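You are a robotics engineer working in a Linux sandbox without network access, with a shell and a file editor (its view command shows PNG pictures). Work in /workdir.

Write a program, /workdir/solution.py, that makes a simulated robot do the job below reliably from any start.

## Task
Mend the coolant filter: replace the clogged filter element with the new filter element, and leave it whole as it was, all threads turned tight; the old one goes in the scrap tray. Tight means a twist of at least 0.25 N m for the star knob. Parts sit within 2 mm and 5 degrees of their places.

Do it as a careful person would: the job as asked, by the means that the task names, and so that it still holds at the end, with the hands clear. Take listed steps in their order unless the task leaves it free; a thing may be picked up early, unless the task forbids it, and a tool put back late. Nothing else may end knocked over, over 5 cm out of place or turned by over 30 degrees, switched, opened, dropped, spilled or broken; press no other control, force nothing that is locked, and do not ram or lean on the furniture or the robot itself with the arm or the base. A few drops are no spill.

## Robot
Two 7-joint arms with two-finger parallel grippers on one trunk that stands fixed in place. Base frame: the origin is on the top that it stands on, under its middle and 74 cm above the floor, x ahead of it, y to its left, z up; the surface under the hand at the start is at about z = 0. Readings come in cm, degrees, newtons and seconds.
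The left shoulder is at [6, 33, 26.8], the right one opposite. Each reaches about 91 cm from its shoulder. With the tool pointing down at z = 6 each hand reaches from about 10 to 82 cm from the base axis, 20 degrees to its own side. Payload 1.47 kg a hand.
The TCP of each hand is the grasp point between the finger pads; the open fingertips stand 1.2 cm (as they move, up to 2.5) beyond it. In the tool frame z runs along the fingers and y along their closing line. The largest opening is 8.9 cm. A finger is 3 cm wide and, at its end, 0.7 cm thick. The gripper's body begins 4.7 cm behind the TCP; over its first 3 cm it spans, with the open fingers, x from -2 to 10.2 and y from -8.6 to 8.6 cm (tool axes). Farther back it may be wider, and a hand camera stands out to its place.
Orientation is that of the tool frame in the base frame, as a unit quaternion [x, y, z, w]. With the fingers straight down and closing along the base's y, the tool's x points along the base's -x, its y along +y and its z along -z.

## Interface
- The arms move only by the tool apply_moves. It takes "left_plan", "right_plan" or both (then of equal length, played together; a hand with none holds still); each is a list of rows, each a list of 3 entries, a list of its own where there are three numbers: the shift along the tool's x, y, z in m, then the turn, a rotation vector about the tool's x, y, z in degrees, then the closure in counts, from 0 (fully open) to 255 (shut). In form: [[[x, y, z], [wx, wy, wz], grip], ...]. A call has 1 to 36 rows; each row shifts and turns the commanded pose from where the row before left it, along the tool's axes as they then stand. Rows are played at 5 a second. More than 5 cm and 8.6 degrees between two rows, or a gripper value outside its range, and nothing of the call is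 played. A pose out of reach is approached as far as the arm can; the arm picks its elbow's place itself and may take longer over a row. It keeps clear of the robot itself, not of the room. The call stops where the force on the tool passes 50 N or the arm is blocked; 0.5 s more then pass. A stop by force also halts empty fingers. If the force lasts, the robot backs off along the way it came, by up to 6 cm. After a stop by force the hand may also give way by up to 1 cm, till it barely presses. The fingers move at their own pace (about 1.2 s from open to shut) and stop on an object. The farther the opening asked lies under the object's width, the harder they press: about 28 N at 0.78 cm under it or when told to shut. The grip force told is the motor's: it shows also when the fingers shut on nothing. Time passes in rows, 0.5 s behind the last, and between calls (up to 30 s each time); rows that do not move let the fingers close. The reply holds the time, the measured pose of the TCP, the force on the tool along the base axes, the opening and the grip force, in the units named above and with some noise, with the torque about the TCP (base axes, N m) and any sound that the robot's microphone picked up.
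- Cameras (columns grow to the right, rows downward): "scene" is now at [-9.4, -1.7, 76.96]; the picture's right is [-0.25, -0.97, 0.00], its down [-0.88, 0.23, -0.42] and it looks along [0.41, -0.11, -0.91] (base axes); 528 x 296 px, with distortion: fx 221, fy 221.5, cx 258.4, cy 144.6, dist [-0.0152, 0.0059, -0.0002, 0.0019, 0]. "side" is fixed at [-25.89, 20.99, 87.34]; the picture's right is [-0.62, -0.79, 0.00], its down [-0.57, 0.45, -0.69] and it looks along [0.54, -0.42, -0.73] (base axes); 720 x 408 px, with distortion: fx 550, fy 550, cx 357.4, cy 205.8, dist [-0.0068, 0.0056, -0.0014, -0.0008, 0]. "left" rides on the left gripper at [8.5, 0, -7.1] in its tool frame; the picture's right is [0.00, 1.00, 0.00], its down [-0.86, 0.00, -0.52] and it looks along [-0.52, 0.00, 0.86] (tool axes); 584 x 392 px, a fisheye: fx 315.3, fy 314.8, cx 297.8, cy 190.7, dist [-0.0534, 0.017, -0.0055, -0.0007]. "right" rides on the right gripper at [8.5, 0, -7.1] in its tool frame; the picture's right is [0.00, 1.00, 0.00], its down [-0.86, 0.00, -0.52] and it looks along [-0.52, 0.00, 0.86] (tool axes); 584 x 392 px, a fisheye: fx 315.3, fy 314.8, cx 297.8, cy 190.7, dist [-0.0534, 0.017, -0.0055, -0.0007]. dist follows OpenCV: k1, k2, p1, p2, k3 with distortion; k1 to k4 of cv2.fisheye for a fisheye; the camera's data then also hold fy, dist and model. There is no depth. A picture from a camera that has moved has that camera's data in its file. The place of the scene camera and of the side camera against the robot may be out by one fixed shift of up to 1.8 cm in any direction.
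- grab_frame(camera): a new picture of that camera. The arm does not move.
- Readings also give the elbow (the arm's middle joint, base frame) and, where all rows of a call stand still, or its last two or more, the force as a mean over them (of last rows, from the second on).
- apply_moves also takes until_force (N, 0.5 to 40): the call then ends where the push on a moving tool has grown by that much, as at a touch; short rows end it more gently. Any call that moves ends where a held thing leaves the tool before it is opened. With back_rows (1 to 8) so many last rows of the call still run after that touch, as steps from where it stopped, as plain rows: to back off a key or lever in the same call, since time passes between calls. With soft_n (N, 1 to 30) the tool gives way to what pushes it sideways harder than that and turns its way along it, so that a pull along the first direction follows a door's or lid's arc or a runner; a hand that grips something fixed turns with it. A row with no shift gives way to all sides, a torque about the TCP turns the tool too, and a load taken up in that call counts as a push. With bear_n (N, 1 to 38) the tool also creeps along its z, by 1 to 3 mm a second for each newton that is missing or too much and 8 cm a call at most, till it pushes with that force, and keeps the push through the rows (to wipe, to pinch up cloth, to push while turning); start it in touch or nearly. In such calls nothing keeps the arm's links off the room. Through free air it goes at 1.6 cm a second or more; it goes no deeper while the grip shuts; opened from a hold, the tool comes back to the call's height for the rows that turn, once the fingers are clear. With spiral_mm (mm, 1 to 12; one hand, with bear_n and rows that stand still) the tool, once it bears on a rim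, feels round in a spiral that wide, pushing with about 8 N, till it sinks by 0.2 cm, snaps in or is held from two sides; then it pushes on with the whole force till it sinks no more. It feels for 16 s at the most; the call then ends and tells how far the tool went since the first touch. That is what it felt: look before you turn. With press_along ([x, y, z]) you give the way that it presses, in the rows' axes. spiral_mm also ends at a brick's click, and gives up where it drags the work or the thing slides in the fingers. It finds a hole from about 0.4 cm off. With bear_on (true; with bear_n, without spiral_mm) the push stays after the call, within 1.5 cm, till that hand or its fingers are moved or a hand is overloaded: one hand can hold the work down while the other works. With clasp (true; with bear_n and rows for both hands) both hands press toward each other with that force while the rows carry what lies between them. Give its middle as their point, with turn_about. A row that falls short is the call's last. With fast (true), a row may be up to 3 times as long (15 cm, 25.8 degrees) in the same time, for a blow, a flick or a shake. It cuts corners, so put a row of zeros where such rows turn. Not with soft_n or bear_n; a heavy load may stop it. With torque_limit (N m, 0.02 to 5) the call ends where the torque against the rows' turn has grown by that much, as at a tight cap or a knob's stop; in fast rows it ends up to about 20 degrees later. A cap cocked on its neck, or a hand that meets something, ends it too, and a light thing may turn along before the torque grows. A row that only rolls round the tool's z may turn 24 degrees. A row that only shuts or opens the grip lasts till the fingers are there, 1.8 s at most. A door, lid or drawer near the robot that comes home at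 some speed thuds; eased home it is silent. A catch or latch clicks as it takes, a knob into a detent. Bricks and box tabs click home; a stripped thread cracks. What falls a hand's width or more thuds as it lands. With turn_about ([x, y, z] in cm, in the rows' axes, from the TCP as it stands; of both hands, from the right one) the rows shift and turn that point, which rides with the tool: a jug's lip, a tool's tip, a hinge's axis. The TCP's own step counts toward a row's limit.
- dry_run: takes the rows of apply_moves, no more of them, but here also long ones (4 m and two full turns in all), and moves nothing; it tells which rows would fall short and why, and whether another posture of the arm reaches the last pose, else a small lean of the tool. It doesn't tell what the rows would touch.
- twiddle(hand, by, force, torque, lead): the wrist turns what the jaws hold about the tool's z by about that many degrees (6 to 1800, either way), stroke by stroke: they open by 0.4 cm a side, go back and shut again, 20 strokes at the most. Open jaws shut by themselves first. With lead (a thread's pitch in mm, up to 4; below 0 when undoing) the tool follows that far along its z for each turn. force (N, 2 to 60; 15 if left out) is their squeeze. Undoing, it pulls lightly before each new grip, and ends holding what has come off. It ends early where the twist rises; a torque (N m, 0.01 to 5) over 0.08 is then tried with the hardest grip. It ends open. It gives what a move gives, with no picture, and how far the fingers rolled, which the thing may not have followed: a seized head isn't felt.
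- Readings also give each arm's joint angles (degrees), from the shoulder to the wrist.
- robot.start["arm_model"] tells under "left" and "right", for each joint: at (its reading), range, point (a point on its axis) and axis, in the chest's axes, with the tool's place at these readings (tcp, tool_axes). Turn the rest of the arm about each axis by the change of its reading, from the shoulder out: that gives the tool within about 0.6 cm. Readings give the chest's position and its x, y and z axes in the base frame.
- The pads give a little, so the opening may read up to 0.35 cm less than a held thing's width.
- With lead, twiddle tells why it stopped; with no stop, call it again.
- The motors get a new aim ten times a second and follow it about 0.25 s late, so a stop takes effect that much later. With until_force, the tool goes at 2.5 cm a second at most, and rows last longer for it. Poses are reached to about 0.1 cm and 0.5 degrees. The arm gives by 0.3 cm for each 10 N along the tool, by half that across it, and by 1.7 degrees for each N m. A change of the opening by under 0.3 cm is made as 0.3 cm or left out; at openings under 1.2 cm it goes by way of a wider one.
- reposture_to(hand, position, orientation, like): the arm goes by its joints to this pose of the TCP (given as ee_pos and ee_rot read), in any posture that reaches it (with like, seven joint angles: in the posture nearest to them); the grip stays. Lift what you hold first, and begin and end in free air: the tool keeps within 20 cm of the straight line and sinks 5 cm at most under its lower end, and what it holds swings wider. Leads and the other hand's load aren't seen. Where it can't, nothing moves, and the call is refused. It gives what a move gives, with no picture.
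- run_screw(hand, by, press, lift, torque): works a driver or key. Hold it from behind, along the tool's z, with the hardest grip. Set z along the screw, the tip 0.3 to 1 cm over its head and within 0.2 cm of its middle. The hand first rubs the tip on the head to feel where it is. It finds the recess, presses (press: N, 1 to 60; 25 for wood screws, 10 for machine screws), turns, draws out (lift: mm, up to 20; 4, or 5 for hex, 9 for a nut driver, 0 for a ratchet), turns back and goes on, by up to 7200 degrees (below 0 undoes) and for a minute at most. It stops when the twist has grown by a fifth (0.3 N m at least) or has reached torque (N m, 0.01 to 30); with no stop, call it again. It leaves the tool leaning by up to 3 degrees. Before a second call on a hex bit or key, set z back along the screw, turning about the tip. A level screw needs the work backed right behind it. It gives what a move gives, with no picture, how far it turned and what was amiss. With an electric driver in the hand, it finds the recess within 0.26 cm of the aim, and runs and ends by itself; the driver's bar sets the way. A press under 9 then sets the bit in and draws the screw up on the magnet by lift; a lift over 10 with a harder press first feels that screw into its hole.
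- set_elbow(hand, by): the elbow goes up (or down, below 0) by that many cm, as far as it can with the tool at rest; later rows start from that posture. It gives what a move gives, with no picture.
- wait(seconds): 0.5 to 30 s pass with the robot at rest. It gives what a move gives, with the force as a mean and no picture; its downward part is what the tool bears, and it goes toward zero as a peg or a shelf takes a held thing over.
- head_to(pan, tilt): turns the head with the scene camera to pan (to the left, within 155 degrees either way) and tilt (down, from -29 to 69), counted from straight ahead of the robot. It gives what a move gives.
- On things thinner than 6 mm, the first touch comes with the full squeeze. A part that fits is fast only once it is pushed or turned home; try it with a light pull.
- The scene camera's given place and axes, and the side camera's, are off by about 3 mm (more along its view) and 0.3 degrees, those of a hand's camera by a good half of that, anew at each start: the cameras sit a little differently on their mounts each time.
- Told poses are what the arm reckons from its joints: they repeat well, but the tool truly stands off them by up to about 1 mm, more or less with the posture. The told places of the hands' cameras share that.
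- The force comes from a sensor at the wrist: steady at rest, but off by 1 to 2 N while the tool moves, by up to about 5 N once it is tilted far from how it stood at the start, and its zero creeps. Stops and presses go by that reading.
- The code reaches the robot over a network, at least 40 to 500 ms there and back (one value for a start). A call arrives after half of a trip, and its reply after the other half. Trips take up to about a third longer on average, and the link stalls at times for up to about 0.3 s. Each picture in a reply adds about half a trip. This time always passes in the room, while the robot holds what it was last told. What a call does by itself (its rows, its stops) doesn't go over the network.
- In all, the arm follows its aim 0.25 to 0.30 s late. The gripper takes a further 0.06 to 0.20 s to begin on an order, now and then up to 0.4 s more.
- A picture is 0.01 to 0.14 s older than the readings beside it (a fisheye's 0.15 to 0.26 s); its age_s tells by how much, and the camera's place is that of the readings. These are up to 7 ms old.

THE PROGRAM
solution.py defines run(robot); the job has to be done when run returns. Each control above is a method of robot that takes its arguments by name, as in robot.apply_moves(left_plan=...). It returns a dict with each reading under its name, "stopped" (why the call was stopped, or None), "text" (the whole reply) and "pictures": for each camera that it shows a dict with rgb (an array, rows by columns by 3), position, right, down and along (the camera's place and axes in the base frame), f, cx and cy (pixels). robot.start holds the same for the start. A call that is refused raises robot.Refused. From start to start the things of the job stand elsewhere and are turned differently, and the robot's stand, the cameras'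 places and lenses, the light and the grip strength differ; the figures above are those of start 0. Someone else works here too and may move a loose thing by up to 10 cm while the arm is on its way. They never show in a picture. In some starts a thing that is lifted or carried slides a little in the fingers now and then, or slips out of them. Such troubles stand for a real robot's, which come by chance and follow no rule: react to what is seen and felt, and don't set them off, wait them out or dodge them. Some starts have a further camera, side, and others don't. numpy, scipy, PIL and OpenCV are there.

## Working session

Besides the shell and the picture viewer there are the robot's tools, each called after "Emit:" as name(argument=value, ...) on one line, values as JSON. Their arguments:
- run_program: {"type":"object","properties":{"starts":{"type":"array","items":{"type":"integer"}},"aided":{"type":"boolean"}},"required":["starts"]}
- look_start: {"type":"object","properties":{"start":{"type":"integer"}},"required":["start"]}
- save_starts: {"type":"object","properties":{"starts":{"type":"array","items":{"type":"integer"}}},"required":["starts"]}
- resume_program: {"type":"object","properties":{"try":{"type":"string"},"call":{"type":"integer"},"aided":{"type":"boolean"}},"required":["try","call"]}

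Start 0 reads:
time: 0.0
left_ee_pos: [46.28, -0.84, 34.24]
left_ee_rot: [0.0, 1.0, 0.0, 0.001]
left_wrist_force: [0.0, 0.0, 0.0]
left_ft_torque: [0.0, 0.0, 0.0]
left_gripper_width: 8.89
left_grip_force: 0.0
left_joint angles: [30.8, 9.9, 10.5, 86.2, -1.8, 84.0, -138.7]
left_elbow: [14.2, 27.0, 54.81]
right_ee_pos: [43.37, -32.99, 34.2]
right_ee_rot: [0.0, 1.0, -0.001, 0.0]
right_wrist_force: [0.0, 0.0, 0.0]
right_ft_torque: [0.0, 0.0, 0.0]
right_gripper_width: 8.89
right_grip_force: 0.0
right_joint angles: [76.4, -43.0, -51.8, 116.2, -32.5, 93.2, -148.5]
right_elbow: [5.9, -51.09, 50.42]
chest position: [0.01, 0.01, 26.8]
chest axes: [[1.0, 0.0, 0.0], [0.0, 1.0, 0.0], [0.0, 0.0, 1.0]]
head pan, tilt: [-14.5, 65.1]
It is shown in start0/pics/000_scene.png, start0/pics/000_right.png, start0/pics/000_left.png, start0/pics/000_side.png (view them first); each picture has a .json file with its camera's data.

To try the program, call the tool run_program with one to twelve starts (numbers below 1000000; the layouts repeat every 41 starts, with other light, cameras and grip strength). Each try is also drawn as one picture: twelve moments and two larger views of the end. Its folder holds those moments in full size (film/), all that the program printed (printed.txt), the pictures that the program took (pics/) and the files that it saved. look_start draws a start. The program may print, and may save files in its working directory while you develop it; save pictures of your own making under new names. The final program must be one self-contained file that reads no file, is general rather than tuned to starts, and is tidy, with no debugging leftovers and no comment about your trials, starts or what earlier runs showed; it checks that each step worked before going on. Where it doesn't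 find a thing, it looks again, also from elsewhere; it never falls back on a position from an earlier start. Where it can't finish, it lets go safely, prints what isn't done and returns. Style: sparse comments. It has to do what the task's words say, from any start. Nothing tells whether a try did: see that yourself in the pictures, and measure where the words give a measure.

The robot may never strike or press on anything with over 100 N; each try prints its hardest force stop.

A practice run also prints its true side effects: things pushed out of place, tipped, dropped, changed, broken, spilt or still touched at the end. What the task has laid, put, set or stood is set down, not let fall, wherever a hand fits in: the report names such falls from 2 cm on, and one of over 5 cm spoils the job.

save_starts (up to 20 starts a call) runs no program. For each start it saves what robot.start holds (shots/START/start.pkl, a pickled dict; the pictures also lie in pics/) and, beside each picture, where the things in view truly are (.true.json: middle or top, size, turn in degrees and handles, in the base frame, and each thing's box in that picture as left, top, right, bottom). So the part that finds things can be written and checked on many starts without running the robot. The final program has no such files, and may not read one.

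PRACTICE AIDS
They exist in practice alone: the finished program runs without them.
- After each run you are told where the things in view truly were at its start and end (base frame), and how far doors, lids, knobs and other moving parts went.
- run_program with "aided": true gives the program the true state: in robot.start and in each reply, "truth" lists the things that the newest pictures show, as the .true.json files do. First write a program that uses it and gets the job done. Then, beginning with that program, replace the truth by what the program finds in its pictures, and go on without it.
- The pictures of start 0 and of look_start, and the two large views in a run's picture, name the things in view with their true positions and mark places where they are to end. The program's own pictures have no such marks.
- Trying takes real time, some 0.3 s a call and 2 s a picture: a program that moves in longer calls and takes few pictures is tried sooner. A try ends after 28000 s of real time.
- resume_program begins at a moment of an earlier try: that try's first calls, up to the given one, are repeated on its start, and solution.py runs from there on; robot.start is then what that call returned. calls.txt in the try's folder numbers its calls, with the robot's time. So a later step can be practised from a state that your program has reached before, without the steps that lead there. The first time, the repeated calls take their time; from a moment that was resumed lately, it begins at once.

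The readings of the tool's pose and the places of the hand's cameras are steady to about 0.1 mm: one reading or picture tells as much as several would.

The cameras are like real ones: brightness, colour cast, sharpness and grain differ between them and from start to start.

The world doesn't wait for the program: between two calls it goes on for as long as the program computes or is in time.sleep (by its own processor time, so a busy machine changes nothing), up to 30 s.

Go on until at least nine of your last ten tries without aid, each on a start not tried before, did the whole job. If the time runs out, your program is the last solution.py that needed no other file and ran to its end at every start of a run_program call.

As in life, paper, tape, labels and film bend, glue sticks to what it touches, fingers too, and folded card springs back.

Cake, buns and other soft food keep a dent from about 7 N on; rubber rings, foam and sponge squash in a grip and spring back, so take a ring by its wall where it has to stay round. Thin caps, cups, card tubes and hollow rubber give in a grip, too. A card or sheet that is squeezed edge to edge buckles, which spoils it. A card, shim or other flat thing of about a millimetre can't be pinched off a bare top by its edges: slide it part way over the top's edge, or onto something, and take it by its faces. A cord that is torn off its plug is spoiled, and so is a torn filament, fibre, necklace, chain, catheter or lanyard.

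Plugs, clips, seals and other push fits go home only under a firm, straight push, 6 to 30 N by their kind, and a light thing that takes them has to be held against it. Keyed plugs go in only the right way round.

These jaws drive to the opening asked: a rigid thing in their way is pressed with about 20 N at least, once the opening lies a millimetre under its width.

```bash
cd /workdir; ls -laR . | head -60; nproc; free -g; python3 -c "import cv2, numpy, scipy; print(cv2.__version__, numpy.__version__, scipy.__version__)"; for f in start0/pics/*.json; do echo $f; cat $f; echo; done
```

```text
.:
total 16
drwxr-xr-x  4 agent agent 4096 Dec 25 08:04 .
drwxr-xr-x 22 root  root  4096 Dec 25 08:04 ..
drwxr-xr-x  2 agent agent 4096 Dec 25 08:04 pics
drwxr-xr-x  3 agent agent 4096 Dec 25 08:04 start0

./pics:
total 8
drwxr-xr-x 2 agent agent 4096 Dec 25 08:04 .
drwxr-xr-x 4 agent agent 4096 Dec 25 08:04 ..

./start0:
total 12
drwxr-xr-x 3 agent agent 4096 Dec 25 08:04 .
drwxr-xr-x 4 agent agent 4096 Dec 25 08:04 ..
drwxr-xr-x 2 agent agent 4096 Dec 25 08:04 pics

./start0/pics:
total 1364
drwxr-xr-x 2 agent agent   4096 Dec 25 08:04 .
drwxr-xr-x 3 agent agent   4096 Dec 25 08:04 ..
-rw-r--r-- 1 agent agent    269 Jan  1  1970 000_left.json
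-rw-r--r-- 1 agent agent 355038 Jan  1  1970 000_left.png
-rw-r--r-- 1 agent agent    265 Jan  1  1970 000_right.json
-rw-r--r-- 1 agent agent 323855 Jan  1  1970 000_right.png
-rw-r--r-- 1 agent agent    273 Jan  1  1970 000_scene.json
-rw-r--r-- 1 agent agent 267472 Jan  1  1970 000_scene.png
-rw-r--r-- 1 agent agent    277 Jan  1  1970 000_side.json
-rw-r--r-- 1 agent agent 415310 Jan  1  1970 000_side.png
2
               total        used        free      shared  buff/cache   available
Mem:               3           0           3           0           0           3
Swap:              0           0           0
4.12.0 2.3.5 1.16.1
start0/pics/000_left.json
{"position": [37.82, -0.89, 41.43], "right": [0.0006, 1.0, 0.0008], "down": [0.8555, -0.0009, 0.5178], "along": [0.5178, 0.0004, -0.8555], "f": 315.3, "cx": 297.8, "cy": 190.7, "fy": 314.8, "dist": [-0.0534, 0.017, -0.0055, -0.0007], "model": "fisheye", "age_s": 0.208}
start0/pics/000_right.json
{"position": [34.86, -32.94, 41.33], "right": [0.0007, 1.0, -0.0], "down": [0.856, -0.0005, 0.517], "along": [0.517, -0.0004, -0.856], "f": 315.3, "cx": 297.8, "cy": 190.7, "fy": 314.8, "dist": [-0.0534, 0.017, -0.0055, -0.0007], "model": "fisheye", "age_s": 0.213}
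start0/pics/000_scene.json
{"position": [-9.4, -1.7, 76.96], "right": [-0.2497, -0.9683, 0.0], "down": [-0.8784, 0.2265, -0.4208], "along": [0.4075, -0.1051, -0.9071], "f": 221.0, "cx": 258.4, "cy": 144.6, "fy": 221.5, "dist": [-0.0152, 0.0059, -0.0002, 0.0019, 0], "model": "radial", "age_s": 0.023}
start0/pics/000_side.json
{"position": [-25.89, 20.99, 87.34], "right": [-0.6155, -0.7881, 0.0], "down": [-0.5732, 0.4477, -0.6863], "along": [0.5408, -0.4224, -0.7274], "f": 550.0, "cx": 357.4, "cy": 205.8, "fy": 550.0, "dist": [-0.0068, 0.0056, -0.0014, -0.0008, 0], "model": "radial", "age_s": 0.018}
```

View /workdir/start0/pics/000_scene.png

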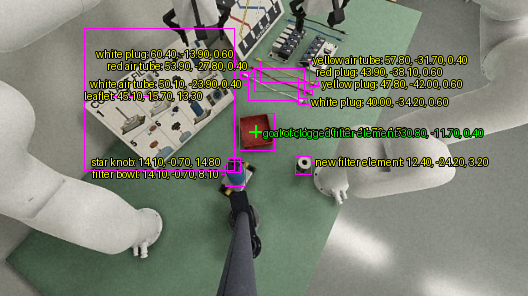

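View /workdir/start0/pics/000_right.png

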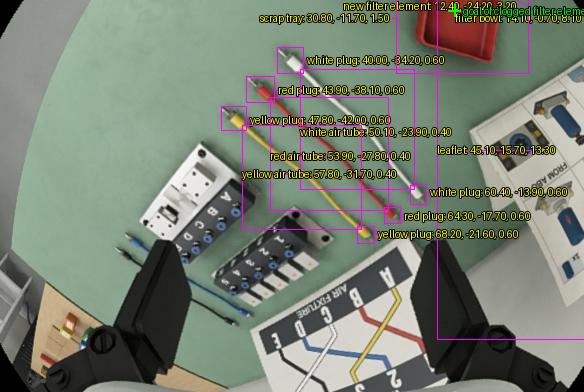

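View /workdir/start0/pics/000_left.png

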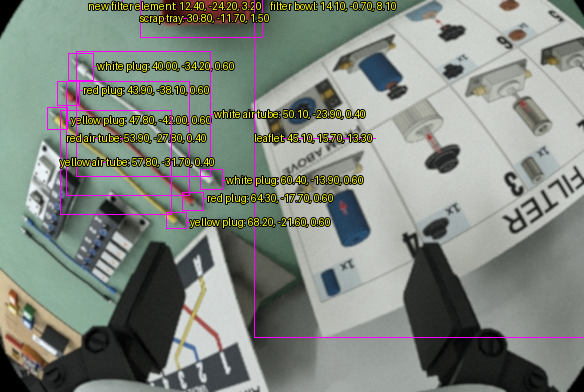

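View /workdir/start0/pics/000_side.png

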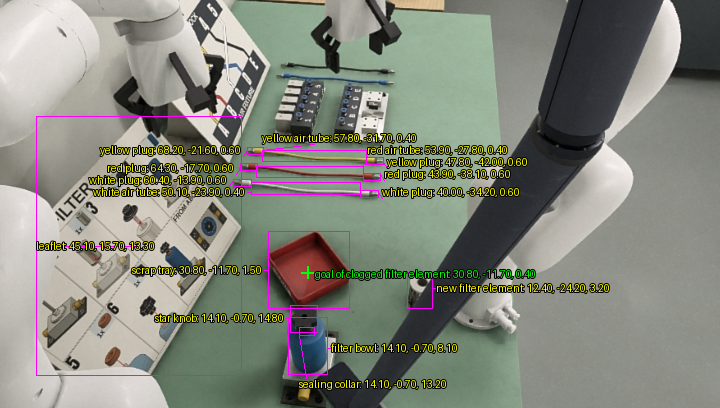

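Emit:
save_starts(starts=[0,1,2,3,4,5,6,7,8,9,10,11,12,13,14,15,16,17,18,19])

```text
shots/0: start.pkl, pics/000_scene.true.json, pics/000_right.true.json, pics/000_left.true.json, pics/000_side.true.json
shots/1: start.pkl, pics/000_scene.true.json, pics/000_right.true.json, pics/000_left.true.json, pics/000_side.true.json
shots/2: start.pkl, pics/000_scene.true.json, pics/000_right.true.json, pics/000_left.true.json, pics/000_side.true.json
shots/3: start.pkl, pics/000_scene.true.json, pics/000_right.true.json, pics/000_left.true.json, pics/000_side.true.json
shots/4: start.pkl, pics/000_scene.true.json, pics/000_right.true.json, pics/000_left.true.json, pics/000_side.true.json
shots/5: start.pkl, pics/000_scene.true.json, pics/000_right.true.json, pics/000_left.true.json, pics/000_side.true.json
shots/6: start.pkl, pics/000_scene.true.json, pics/000_right.true.json, pics/000_left.true.json, pics/000_side.true.json
shots/7: start.pkl, pics/000_scene.true.json, pics/000_right.true.json, pics/000_left.true.json, pics/000_side.true.json
shots/8: start.pkl, pics/000_scene.true.json, pics/000_right.true.json, pics/000_left.true.json, pics/000_side.true.json
shots/9: start.pkl, pics/000_scene.true.json, pics/000_right.true.json, pics/000_left.true.json, pics/000_side.true.json
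shots/10: start.pkl, pics/000_scene.true.json, pics/000_right.true.json, pics/000_left.true.json, pics/000_side.true.json
shots/11: start.pkl, pics/000_scene.true.json, pics/000_right.true.json, pics/000_left.true.json, pics/000_side.true.json
shots/12: start.pkl, pics/000_scene.true.json, pics/000_right.true.json, pics/000_left.true.json, pics/000_side.true.json
shots/13: start.pkl, pics/000_scene.true.json, pics/000_right.true.json, pics/000_left.true.json, pics/000_side.true.json
shots/14: start.pkl, pics/000_scene.true.json, pics/000_right.true.json, pics/000_left.true.json, pics/000_side.true.json
shots/15: start.pkl, pics/000_scene.true.json, pics/000_right.true.json, pics/000_left.true.json, pics/000_side.true.json
shots/16: start.pkl, pics/000_scene.true.json, pics/000_right.true.json, pics/000_left.true.json, pics/000_side.true.json
shots/17: start.pkl, pics/000_scene.true.json, pics/000_right.true.json, pics/000_left.true.json, pics/000_side.true.json
shots/18: start.pkl, pics/000_scene.true.json, pics/000_right.true.json, pics/000_left.true.json, pics/000_side.true.json
shots/19: start.pkl, pics/000_scene.true.json, pics/000_right.true.json, pics/000_left.true.json, pics/000_side.true.json
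```

```bash
cd /workdir; ls shots/0 shots/0/pics; for c in scene side left right; do echo == $c; cat shots/0/pics/000_$c.true.json; echo; done; python3 -c "
import pickle
d=pickle.load(open('shots/0/start.pkl','rb'))
for k,v in d.items():
    if k=='pictures':
        for c,p in v.items():
            print(c,{a:(b if a!='rgb' else b.shape) for a,b in p.items()})
    else: print(k,repr(v))
"
```

```text
shots/0:
pics
start.pkl

shots/0/pics:
000_left.json
000_left.png
000_left.true.json
000_right.json
000_right.png
000_right.true.json
000_scene.json
000_scene.png
000_scene.true.json
000_side.json
000_side.png
000_side.true.json
== scene
{"time_s": 0.0, "things": [{"name": "new filter element", "centre": [12.4, -24.2, 3.2], "size": [4.4, 4.4, 6.4], "yaw": -130.0, "tilt": 0, "foot_top_z": [0.0, 6.4], "box": [295, 156, 311, 174]}, {"name": "filter bowl", "centre": [14.1, -0.7, 8.1], "size": [5.8, 5.8, 9.4], "yaw": -45.0, "tilt": 0, "foot_top_z": [3.4, 12.8], "box": [225, 161, 245, 186]}, {"name": "sealing collar", "centre": [14.1, -0.7, 13.2], "size": [2.4, 2.4, 0.8], "yaw": -45.0, "tilt": 0, "foot_top_z": [12.8, 13.6]}, {"name": "star knob", "centre": [14.1, -0.7, 14.8], "size": [3.9, 3.8, 2.5], "yaw": -45.0, "tilt": 0, "foot_top_z": [13.6, 16.1], "box": [227, 158, 240, 172]}, {"name": "filter scrap", "top": [30.8, -11.7, 0.4], "size": [12.3, 10.8], "yaw": 175.0}, {"name": "leaflet", "centre": [45.1, 15.7, 13.3], "size": [42.0, 19.3, 26.5], "yaw": -56.0, "tilt": 0, "foot_top_z": [0.0, 26.5], "box": [84, 28, 234, 170]}, {"name": "white plug", "centre": [40.0, -34.2, 0.6], "size": [1.4, 1.2, 4.0], "yaw": -45.0, "tilt": 90, "foot_top_z": [0.0, 1.2], "box": [298, 98, 307, 104]}, {"name": "red plug", "centre": [43.9, -38.1, 0.6], "size": [1.4, 1.2, 4.0], "yaw": -45.0, "tilt":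 90, "foot_top_z": [0.0, 1.2], "box": [304, 90, 312, 95]}, {"name": "yellow plug", "centre": [47.8, -42.0, 0.6], "size": [1.4, 1.2, 4.0], "yaw": -45.0, "tilt": 90, "foot_top_z": [0.0, 1.2], "box": [309, 81, 318, 86]}, {"name": "white air tube", "centre": [50.1, -23.9, 0.4], "corners": [[41.4, -32.9, 0.6], [59.0, -15.2, 0.6], [59.0, -15.2, 0.6], [41.4, -32.9, 0.6]], "top_z": 0.6, "box": [248, 77, 298, 100]}, {"name": "red air tube", "centre": [53.9, -27.8, 0.4], "corners": [[45.3, -36.8, 0.6], [62.9, -19.1, 0.6], [62.9, -19.1, 0.6], [45.3, -36.8, 0.6]], "top_z": 0.6, "box": [254, 68, 304, 91]}, {"name": "yellow air tube", "centre": [57.8, -31.7, 0.4], "corners": [[49.1, -40.7, 0.6], [66.8, -23.0, 0.6], [66.8, -23.0, 0.6], [49.1, -40.7, 0.6]], "top_z": 0.6, "box": [260, 61, 309, 82]}, {"name": "scrap tray", "centre": [30.8, -11.7, 1.5], "size": [13.0, 11.5, 3.0], "yaw": 175.0, "tilt": 0, "foot_top_z": [0.0, 3.0], "box": [239, 113, 274, 150]}, {"name": "white plug", "centre": [60.4, -13.9, 0.6], "size": [1.4, 1.2, 4.0], "yaw": -45.0, "tilt": 90, "foot_top_z": [0.0, 1.2], "box": [240, 72, 248, 78]}, {"name": "red plug", "centre": [64.3, -17.7, 0.6], "size": [1.4, 1.2, 4.0], "yaw": -45.0, "tilt": 90, "foot_top_z": [0.0, 1.2]}, {"name": "yellow plug", "centre": [68.2, -21.6, 0.6], "size": [1.4, 1.2, 4.0], "yaw": -45.0, "tilt": 90, "foot_top_z": [0.0, 1.2]}]}
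== side
{"time_s": 0.0, "things": [{"name": "new filter element", "centre": [12.4, -24.2, 3.2], "size": [4.4, 4.4, 6.4], "yaw": -130.0, "tilt": 0, "foot_top_z": [0.0, 6.4], "box": [407, 272, 432, 308]}, {"name": "filter bowl", "centre": [14.1, -0.7, 8.1], "size": [5.8, 5.8, 9.4], "yaw": -45.0, "tilt": 0, "foot_top_z": [3.4, 12.8], "box": [288, 317, 327, 374]}, {"name": "sealing collar", "centre": [14.1, -0.7, 13.2], "size": [2.4, 2.4, 0.8], "yaw": -45.0, "tilt": 0, "foot_top_z": [12.8, 13.6], "box": [299, 327, 314, 335]}, {"name": "star knob", "centre": [14.1, -0.7, 14.8], "size": [3.9, 3.8, 2.5], "yaw": -45.0, "tilt": 0, "foot_top_z": [13.6, 16.1], "box": [290, 305, 317, 332]}, {"name": "filter scrap", "top": [30.8, -11.7, 0.4], "size": [12.3, 10.8], "yaw": 175.0}, {"name": "leaflet", "centre": [45.1, 15.7, 13.3], "size": [42.0, 19.3, 26.5], "yaw": -56.0, "tilt": 0, "foot_top_z": [0.0, 26.5], "box": [36, 116, 241, 375]}, {"name": "white plug", "centre": [40.0, -34.2, 0.6], "size": [1.4, 1.2, 4.0], "yaw": -45.0, "tilt": 90, "foot_top_z": [0.0, 1.2], "box": [360, 190, 378, 197]}, {"name": "red plug", "centre": [43.9, -38.1, 0.6], "size": [1.4, 1.2, 4.0], "yaw": -45.0, "tilt": 90, "foot_top_z": [0.0, 1.2], "box": [363, 173, 380, 180]}, {"name": "yellow plug", "centre": [47.8, -42.0, 0.6], "size": [1.4, 1.2, 4.0], "yaw": -45.0, "tilt": 90, "foot_top_z": [0.0, 1.2], "box": [366, 157, 383, 164]}, {"name": "white air tube", "centre": [50.1, -23.9, 0.4], "corners": [[41.4, -32.9, 0.6], [59.0, -15.2, 0.6], [59.0, -15.2, 0.6], [41.4, -32.9, 0.6]], "top_z": 0.6, "box": [251, 182, 360, 194]}, {"name": "red air tube", "centre": [53.9, -27.8, 0.4], "corners": [[45.3, -36.8, 0.6], [62.9, -19.1, 0.6], [62.9, -19.1, 0.6], [45.3, -36.8, 0.6]], "top_z": 0.6, "box": [256, 166, 363, 177]},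 {"name": "yellow air tube", "centre": [57.8, -31.7, 0.4], "corners": [[49.1, -40.7, 0.6], [66.8, -23.0, 0.6], [66.8, -23.0, 0.6], [49.1, -40.7, 0.6]], "top_z": 0.6, "box": [262, 150, 366, 161]}, {"name": "scrap tray", "centre": [30.8, -11.7, 1.5], "size": [13.0, 11.5, 3.0], "yaw": 175.0, "tilt": 0, "foot_top_z": [0.0, 3.0], "box": [268, 231, 349, 308]}, {"name": "white plug", "centre": [60.4, -13.9, 0.6], "size": [1.4, 1.2, 4.0], "yaw": -45.0, "tilt": 90, "foot_top_z": [0.0, 1.2], "box": [233, 179, 251, 186]}, {"name": "red plug", "centre": [64.3, -17.7, 0.6], "size": [1.4, 1.2, 4.0], "yaw": -45.0, "tilt": 90, "foot_top_z": [0.0, 1.2], "box": [240, 163, 257, 170]}, {"name": "yellow plug", "centre": [68.2, -21.6, 0.6], "size": [1.4, 1.2, 4.0], "yaw": -45.0, "tilt": 90, "foot_top_z": [0.0, 1.2], "box": [247, 147, 263, 154]}]}
== left
{"time_s": 0.0, "things": [{"name": "new filter element", "centre": [12.4, -24.2, 3.2], "size": [4.4, 4.4, 6.4], "yaw": -130.0, "tilt": 0, "foot_top_z": [0.0, 6.4], "box": [88, -126, 157, -80]}, {"name": "filter bowl", "centre": [14.1, -0.7, 8.1], "size": [5.8, 5.8, 9.4], "yaw": -45.0, "tilt": 0, "foot_top_z": [3.4, 12.8], "box": [270, -146, 328, -124]}, {"name": "sealing collar", "centre": [14.1, -0.7, 13.2], "size": [2.4, 2.4, 0.8], "yaw": -45.0, "tilt": 0, "foot_top_z": [12.8, 13.6]}, {"name": "star knob", "centre": [14.1, -0.7, 14.8], "size": [3.9, 3.8, 2.5], "yaw": -45.0, "tilt": 0, "foot_top_z": [13.6, 16.1]}, {"name": "filter scrap", "top": [30.8, -11.7, 0.4], "size": [12.3, 10.8], "yaw": 175.0}, {"name": "leaflet", "centre": [45.1, 15.7, 13.3], "size": [42.0, 19.3, 26.5], "yaw": -56.0, "tilt": 0, "foot_top_z": [0.0, 26.5], "box": [254, -66, 630, 337]}, {"name": "white plug", "centre": [40.0, -34.2, 0.6], "size": [1.4, 1.2, 4.0], "yaw":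 -45.0, "tilt": 90, "foot_top_z": [0.0, 1.2], "box": [68, 53, 93, 80]}, {"name": "red plug", "centre": [43.9, -38.1, 0.6], "size": [1.4, 1.2, 4.0], "yaw": -45.0, "tilt": 90, "foot_top_z": [0.0, 1.2], "box": [57, 81, 79, 105]}, {"name": "yellow plug", "centre": [47.8, -42.0, 0.6], "size": [1.4, 1.2, 4.0], "yaw": -45.0, "tilt": 90, "foot_top_z": [0.0, 1.2], "box": [47, 107, 67, 129]}, {"name": "white air tube", "centre": [50.1, -23.9, 0.4], "corners": [[41.4, -32.9, 0.6], [59.0, -15.2, 0.6], [59.0, -15.2, 0.6], [41.4, -32.9, 0.6]], "top_z": 0.6, "box": [76, 51, 210, 176]}, {"name": "red air tube", "centre": [53.9, -27.8, 0.4], "corners": [[45.3, -36.8, 0.6], [62.9, -19.1, 0.6], [62.9, -19.1, 0.6], [45.3, -36.8, 0.6]], "top_z": 0.6, "box": [66, 81, 189, 195]}, {"name": "yellow air tube", "centre": [57.8, -31.7, 0.4], "corners": [[49.1, -40.7, 0.6], [66.8, -23.0, 0.6], [66.8, -23.0, 0.6], [49.1, -40.7, 0.6]], "top_z": 0.6, "box": [60, 110, 171, 214]}, {"name": "scrap tray", "centre": [30.8, -11.7, 1.5], "size": [13.0, 11.5, 3.0], "yaw": 175.0, "tilt": 0, "foot_top_z": [0.0, 3.0], "box": [140, -79, 262, 37]}, {"name": "white plug", "centre": [60.4, -13.9, 0.6], "size": [1.4, 1.2, 4.0], "yaw": -45.0, "tilt": 90, "foot_top_z": [0.0, 1.2], "box": [200, 169, 222, 189]}, {"name": "red plug", "centre": [64.3, -17.7, 0.6], "size": [1.4, 1.2, 4.0], "yaw": -45.0, "tilt": 90, "foot_top_z": [0.0, 1.2], "box": [182, 192, 203, 210]}, {"name": "yellow plug", "centre": [68.2, -21.6, 0.6], "size": [1.4, 1.2, 4.0], "yaw": -45.0, "tilt": 90, "foot_top_z": [0.0, 1.2], "box": [166, 212, 186, 228]}]}
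== right
{"time_s": 0.0, "things": [{"name": "new filter element", "centre": [12.4, -24.2, 3.2], "size": [4.4, 4.4, 6.4], "yaw": -130.0, "tilt": 0, "foot_top_z": [0.0, 6.4], "box": [343, -145, 414, -99]}, {"name": "filter bowl", "centre": [14.1, -0.7, 8.1], "size": [5.8, 5.8, 9.4], "yaw": -45.0, "tilt": 0, "foot_top_z": [3.4, 12.8], "box": [488, -108, 589, -17]}, {"name": "sealing collar", "centre": [14.1, -0.7, 13.2], "size": [2.4, 2.4, 0.8], "yaw": -45.0, "tilt": 0, "foot_top_z": [12.8, 13.6]}, {"name": "star knob", "centre": [14.1, -0.7, 14.8], "size": [3.9, 3.8, 2.5], "yaw": -45.0, "tilt": 0, "foot_top_z": [13.6, 16.1]}, {"name": "filter scrap", "top": [30.8, -11.7, 0.4], "size": [12.3, 10.8], "yaw": 175.0}, {"name": "leaflet", "centre": [45.1, 15.7, 13.3], "size": [42.0, 19.3, 26.5], "yaw": -56.0, "tilt": 0, "foot_top_z": [0.0, 26.5], "box": [437, -33, 628, 339]}, {"name": "white plug", "centre": [40.0, -34.2, 0.6], "size": [1.4, 1.2, 4.0], "yaw": -45.0, "tilt": 90, "foot_top_z": [0.0, 1.2], "box": [277, 47, 303, 73]}, {"name": "red plug", "centre": [43.9, -38.1, 0.6], "size": [1.4, 1.2, 4.0], "yaw": -45.0, "tilt": 90, "foot_top_z": [0.0, 1.2], "box": [246, 76, 274, 102]}, {"name": "yellow plug", "centre": [47.8, -42.0, 0.6], "size": [1.4, 1.2, 4.0], "yaw": -45.0, "tilt": 90, "foot_top_z": [0.0, 1.2], "box": [221, 106, 246, 130]}, {"name": "white air tube", "centre": [50.1, -23.9, 0.4], "corners": [[41.4, -32.9, 0.6], [59.0, -15.2, 0.6], [59.0, -15.2, 0.6], [41.4, -32.9, 0.6]], "top_z": 0.6, "box": [300, 69, 414, 189]}, {"name": "red air tube", "centre": [53.9, -27.8, 0.4], "corners": [[45.3, -36.8, 0.6], [62.9, -19.1, 0.6], [62.9, -19.1, 0.6], [45.3, -36.8, 0.6]], "top_z": 0.6, "box": [270, 97, 388, 210]}, {"name": "yellow air tube", "centre": [57.8, -31.7, 0.4], "corners":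 [[49.1, -40.7, 0.6], [66.8, -23.0, 0.6], [66.8, -23.0, 0.6], [49.1, -40.7, 0.6]], "top_z": 0.6, "box": [242, 125, 361, 229]}, {"name": "scrap tray", "centre": [30.8, -11.7, 1.5], "size": [13.0, 11.5, 3.0], "yaw": 175.0, "tilt": 0, "foot_top_z": [0.0, 3.0], "box": [396, -54, 528, 73]}, {"name": "white plug", "centre": [60.4, -13.9, 0.6], "size": [1.4, 1.2, 4.0], "yaw": -45.0, "tilt": 90, "foot_top_z": [0.0, 1.2], "box": [410, 185, 426, 204]}, {"name": "red plug", "centre": [64.3, -17.7, 0.6], "size": [1.4, 1.2, 4.0], "yaw": -45.0, "tilt": 90, "foot_top_z": [0.0, 1.2], "box": [384, 207, 400, 223]}, {"name": "yellow plug", "centre": [68.2, -21.6, 0.6], "size": [1.4, 1.2, 4.0], "yaw": -45.0, "tilt": 90, "foot_top_z": [0.0, 1.2], "box": [357, 226, 374, 243]}]}
stopped None
text 'time: 0.0\nleft_ee_pos: [46.28, -0.84, 34.24]\nleft_ee_rot: [0.0, 1.0, 0.0, 0.001]\nleft_wrist_force: [0.0, 0.0, 0.0]\nleft_ft_torque: [0.0, 0.0, 0.0]\nleft_gripper_width: 8.89\nleft_grip_force: 0.0\nleft_joint angles: [30.8, 9.9, 10.5, 86.2, -1.8, 84.0, -138.7]\nleft_elbow: [14.2, 27.0, 54.81]\nright_ee_pos: [43.37, -32.99, 34.2]\nright_ee_rot: [0.0, 1.0, -0.001, 0.0]\nright_wrist_force: [0.0, 0.0, 0.0]\nright_ft_torque: [0.0, 0.0, 0.0]\nright_gripper_width: 8.89\nright_grip_force: 0.0\nright_joint angles: [76.4, -43.0, -51.8, 116.2, -32.5, 93.2, -148.5]\nright_elbow: [5.9, -51.09, 50.42]\nchest position: [0.01, 0.01, 26.8]\nchest axes: [[1.0, 0.0, 0.0], [0.0, 1.0, 0.0], [0.0, 0.0, 1.0]]\nhead pan, tilt: [-14.5, 65.1]'
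time 0.0
left_ee_pos [46.28, -0.84, 34.24]
left_ee_rot [0.0, 1.0, 0.0, 0.001]
left_wrist_force [0.0, 0.0, 0.0]
left_ft_torque [0.0, 0.0, 0.0]
left_gripper_width 8.89
left_grip_force 0.0
left_joint angles [30.8, 9.9, 10.5, 86.2, -1.8, 84.0, -138.7]
left_elbow [14.2, 27.0, 54.81]
right_ee_pos [43.37, -32.99, 34.2]
right_ee_rot [0.0, 1.0, -0.001, 0.0]
right_wrist_force [0.0, 0.0, 0.0]
right_ft_torque [0.0, 0.0, 0.0]
right_gripper_width 8.89
right_grip_force 0.0
right_joint angles [76.4, -43.0, -51.8, 116.2, -32.5, 93.2, -148.5]
right_elbow [5.9, -51.09, 50.42]
chest position [0.01, 0.01, 26.8]
chest axes [[1.0, 0.0, 0.0], [0.0, 1.0, 0.0], [0.0, 0.0, 1.0]]
head pan, tilt [-14.5, 65.1]
scene {'position': array([-9.4 , -1.7 , 76.96]), 'right': array([-0.2497, -0.9683,  0.    ]), 'down': array([-0.8784,  0.2265, -0.4208]), 'along': array([ 0.4075, -0.1051, -0.9071]), 'f': 221.0, 'cx': 258.4, 'cy': 144.6, 'fy': 221.5, 'dist': array([-0.0152,  0.0059, -0.0002,  0.0019,  0.    ]), 'model': 'radial', 'age_s': 0.023, 'rgb': (296, 528, 3)}
right {'position': array([ 34.86, -32.94,  41.33]), 'right': array([ 7.e-04,  1.e+00, -0.e+00]), 'down': array([ 8.56e-01, -5.00e-04,  5.17e-01]), 'along': array([ 5.17e-01, -4.00e-04, -8.56e-01]), 'f': 315.3, 'cx': 297.8, 'cy': 190.7, 'fy': 314.8, 'dist': array([-0.0534,  0.017 , -0.0055, -0.0007]), 'model': 'fisheye', 'age_s': 0.213, 'rgb': (392, 584, 3)}
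left {'position': array([37.82, -0.89, 41.43]), 'right': array([6.e-04, 1.e+00, 8.e-04]), 'down': array([ 0.8555, -0.0009,  0.5178]), 'along': array([ 5.178e-01,  4.000e-04, -8.555e-01]), 'f': 315.3, 'cx': 297.8, 'cy': 190.7, 'fy': 314.8, 'dist': array([-0.0534,  0.017 , -0.0055, -0.0007]), 'model': 'fisheye', 'age_s': 0.208, 'rgb': (392, 584, 3)}
side {'position': array([-25.89,  20.99,  87.34]), 'right': array([-0.6155, -0.7881,  0.    ]), 'down': array([-0.5732,  0.4477, -0.6863]), 'along': array([ 0.5408, -0.4224, -0.7274]), 'f': 550.0, 'cx': 357.4, 'cy': 205.8, 'fy': 550.0, 'dist': array([-0.0068,  0.0056, -0.0014, -0.0008,  0.    ]), 'model': 'radial', 'age_s': 0.018, 'rgb': (408, 720, 3)}
arm_model {'left': {'at': [30.81, 9.89, 10.47, 86.25, -1.83, 83.97, -138.69], 'range': [[-175.0, 175.0], [-116.0, 118.0], [-175.0, 175.0], [-3.0, 181.0], [-175.0, 175.0], [-95.0, 178.0], [-175.0, 175.0]], 'point': [[6.0, 33.0, 0.0], [6.0, 33.0, 0.0], [10.32, 30.42, 28.87], [14.2, 27.0, 27.98], [40.55, 4.16, 32.12], [40.55, 4.16, 32.12], [46.27, -0.86, 22.43]], 'axis': [[0.0, 0.0, -1.0], [0.5122, 0.8589, 0.0], [-0.1475, 0.088, -0.9851], [0.6574, 0.7529, -0.0312], [-0.747, 0.6566, 0.1041], [0.6602, 0.7511, 0.0006], [-0.0011, 0.0002, 1.0]], 'slides': [False, False, False, False, False, False, False], 'tcp': [46.29, -0.86, 7.45], 'tool_axes': [[-1.0, 0.0001, -0.0011], [0.0001, 1.0, -0.0002], [0.0011, -0.0002, -1.0]]}, 'right': {'at': [76.4, -43.03, -51.78, 116.23, -32.52, 93.21, -148.49], 'range': [[-175.0, 175.0], [-116.0, 118.0], [-175.0, 175.0], [-3.0, 181.0], [-175.0, 175.0], [-95.0, 178.0], [-175.0, 175.0]], 'point': [[6.0, -33.0, 0.0], [6.0, -33.0, 0.0], [1.3, -52.43, 21.42], [5.87, -51.09, 23.64], [36.89, -36.96, 32.07], [36.89, -36.96, 32.07], [43.37, -33.0, 22.37]], 'axis':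 [[0.0, 0.0, 1.0], [-0.972, 0.2351, 0.0], [-0.1604, -0.6632, 0.731], [-0.4664, 0.7037, 0.5361], [0.8512, 0.5218, 0.0556], [-0.5226, 0.8526, -0.0008], [0.0, -0.0009, -1.0]], 'slides': [False, False, False, False, False, False, False], 'tcp': [43.37, -33.01, 7.39], 'tool_axes': [[-1.0, 0.0, 0.0], [0.0, 1.0, -0.0009], [0.0, -0.0009, -1.0]]}}
```

Emit:
save_starts(starts=[20,21,22,23,24,25,26,27,28,29,30,31,32,33,34,35,36,37,38,39])

```text
shots/20: start.pkl, pics/000_scene.true.json, pics/000_right.true.json, pics/000_left.true.json, pics/000_side.true.json
shots/21: start.pkl, pics/000_scene.true.json, pics/000_right.true.json, pics/000_left.true.json, pics/000_side.true.json
shots/22: start.pkl, pics/000_scene.true.json, pics/000_right.true.json, pics/000_left.true.json, pics/000_side.true.json
shots/23: start.pkl, pics/000_scene.true.json, pics/000_right.true.json, pics/000_left.true.json, pics/000_side.true.json
shots/24: start.pkl, pics/000_scene.true.json, pics/000_right.true.json, pics/000_left.true.json, pics/000_side.true.json
shots/25: start.pkl, pics/000_scene.true.json, pics/000_right.true.json, pics/000_left.true.json, pics/000_side.true.json
shots/26: start.pkl, pics/000_scene.true.json, pics/000_right.true.json, pics/000_left.true.json, pics/000_side.true.json
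shots/27: start.pkl, pics/000_scene.true.json, pics/000_right.true.json, pics/000_left.true.json, pics/000_side.true.json
shots/28: start.pkl, pics/000_scene.true.json, pics/000_right.true.json, pics/000_left.true.json, pics/000_side.true.json
shots/29: start.pkl, pics/000_scene.true.json, pics/000_right.true.json, pics/000_left.true.json, pics/000_side.true.json
shots/30: start.pkl, pics/000_scene.true.json, pics/000_right.true.json, pics/000_left.true.json, pics/000_side.true.json
shots/31: start.pkl, pics/000_scene.true.json, pics/000_right.true.json, pics/000_left.true.json, pics/000_side.true.json
shots/32: start.pkl, pics/000_scene.true.json, pics/000_right.true.json, pics/000_left.true.json, pics/000_side.true.json
shots/33: start.pkl, pics/000_scene.true.json, pics/000_right.true.json, pics/000_left.true.json, pics/000_side.true.json
shots/34: start.pkl, pics/000_scene.true.json, pics/000_right.true.json, pics/000_left.true.json, pics/000_side.true.json
shots/35: start.pkl, pics/000_scene.true.json, pics/000_right.true.json, pics/000_left.true.json, pics/000_side.true.json
shots/36: start.pkl, pics/000_scene.true.json, pics/000_right.true.json, pics/000_left.true.json, pics/000_side.true.json
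shots/37: start.pkl, pics/000_scene.true.json, pics/000_right.true.json, pics/000_left.true.json, pics/000_side.true.json
shots/38: start.pkl, pics/000_scene.true.json, pics/000_right.true.json, pics/000_left.true.json, pics/000_side.true.json
shots/39: start.pkl, pics/000_scene.true.json, pics/000_right.true.json, pics/000_left.true.json, pics/000_side.true.json
```

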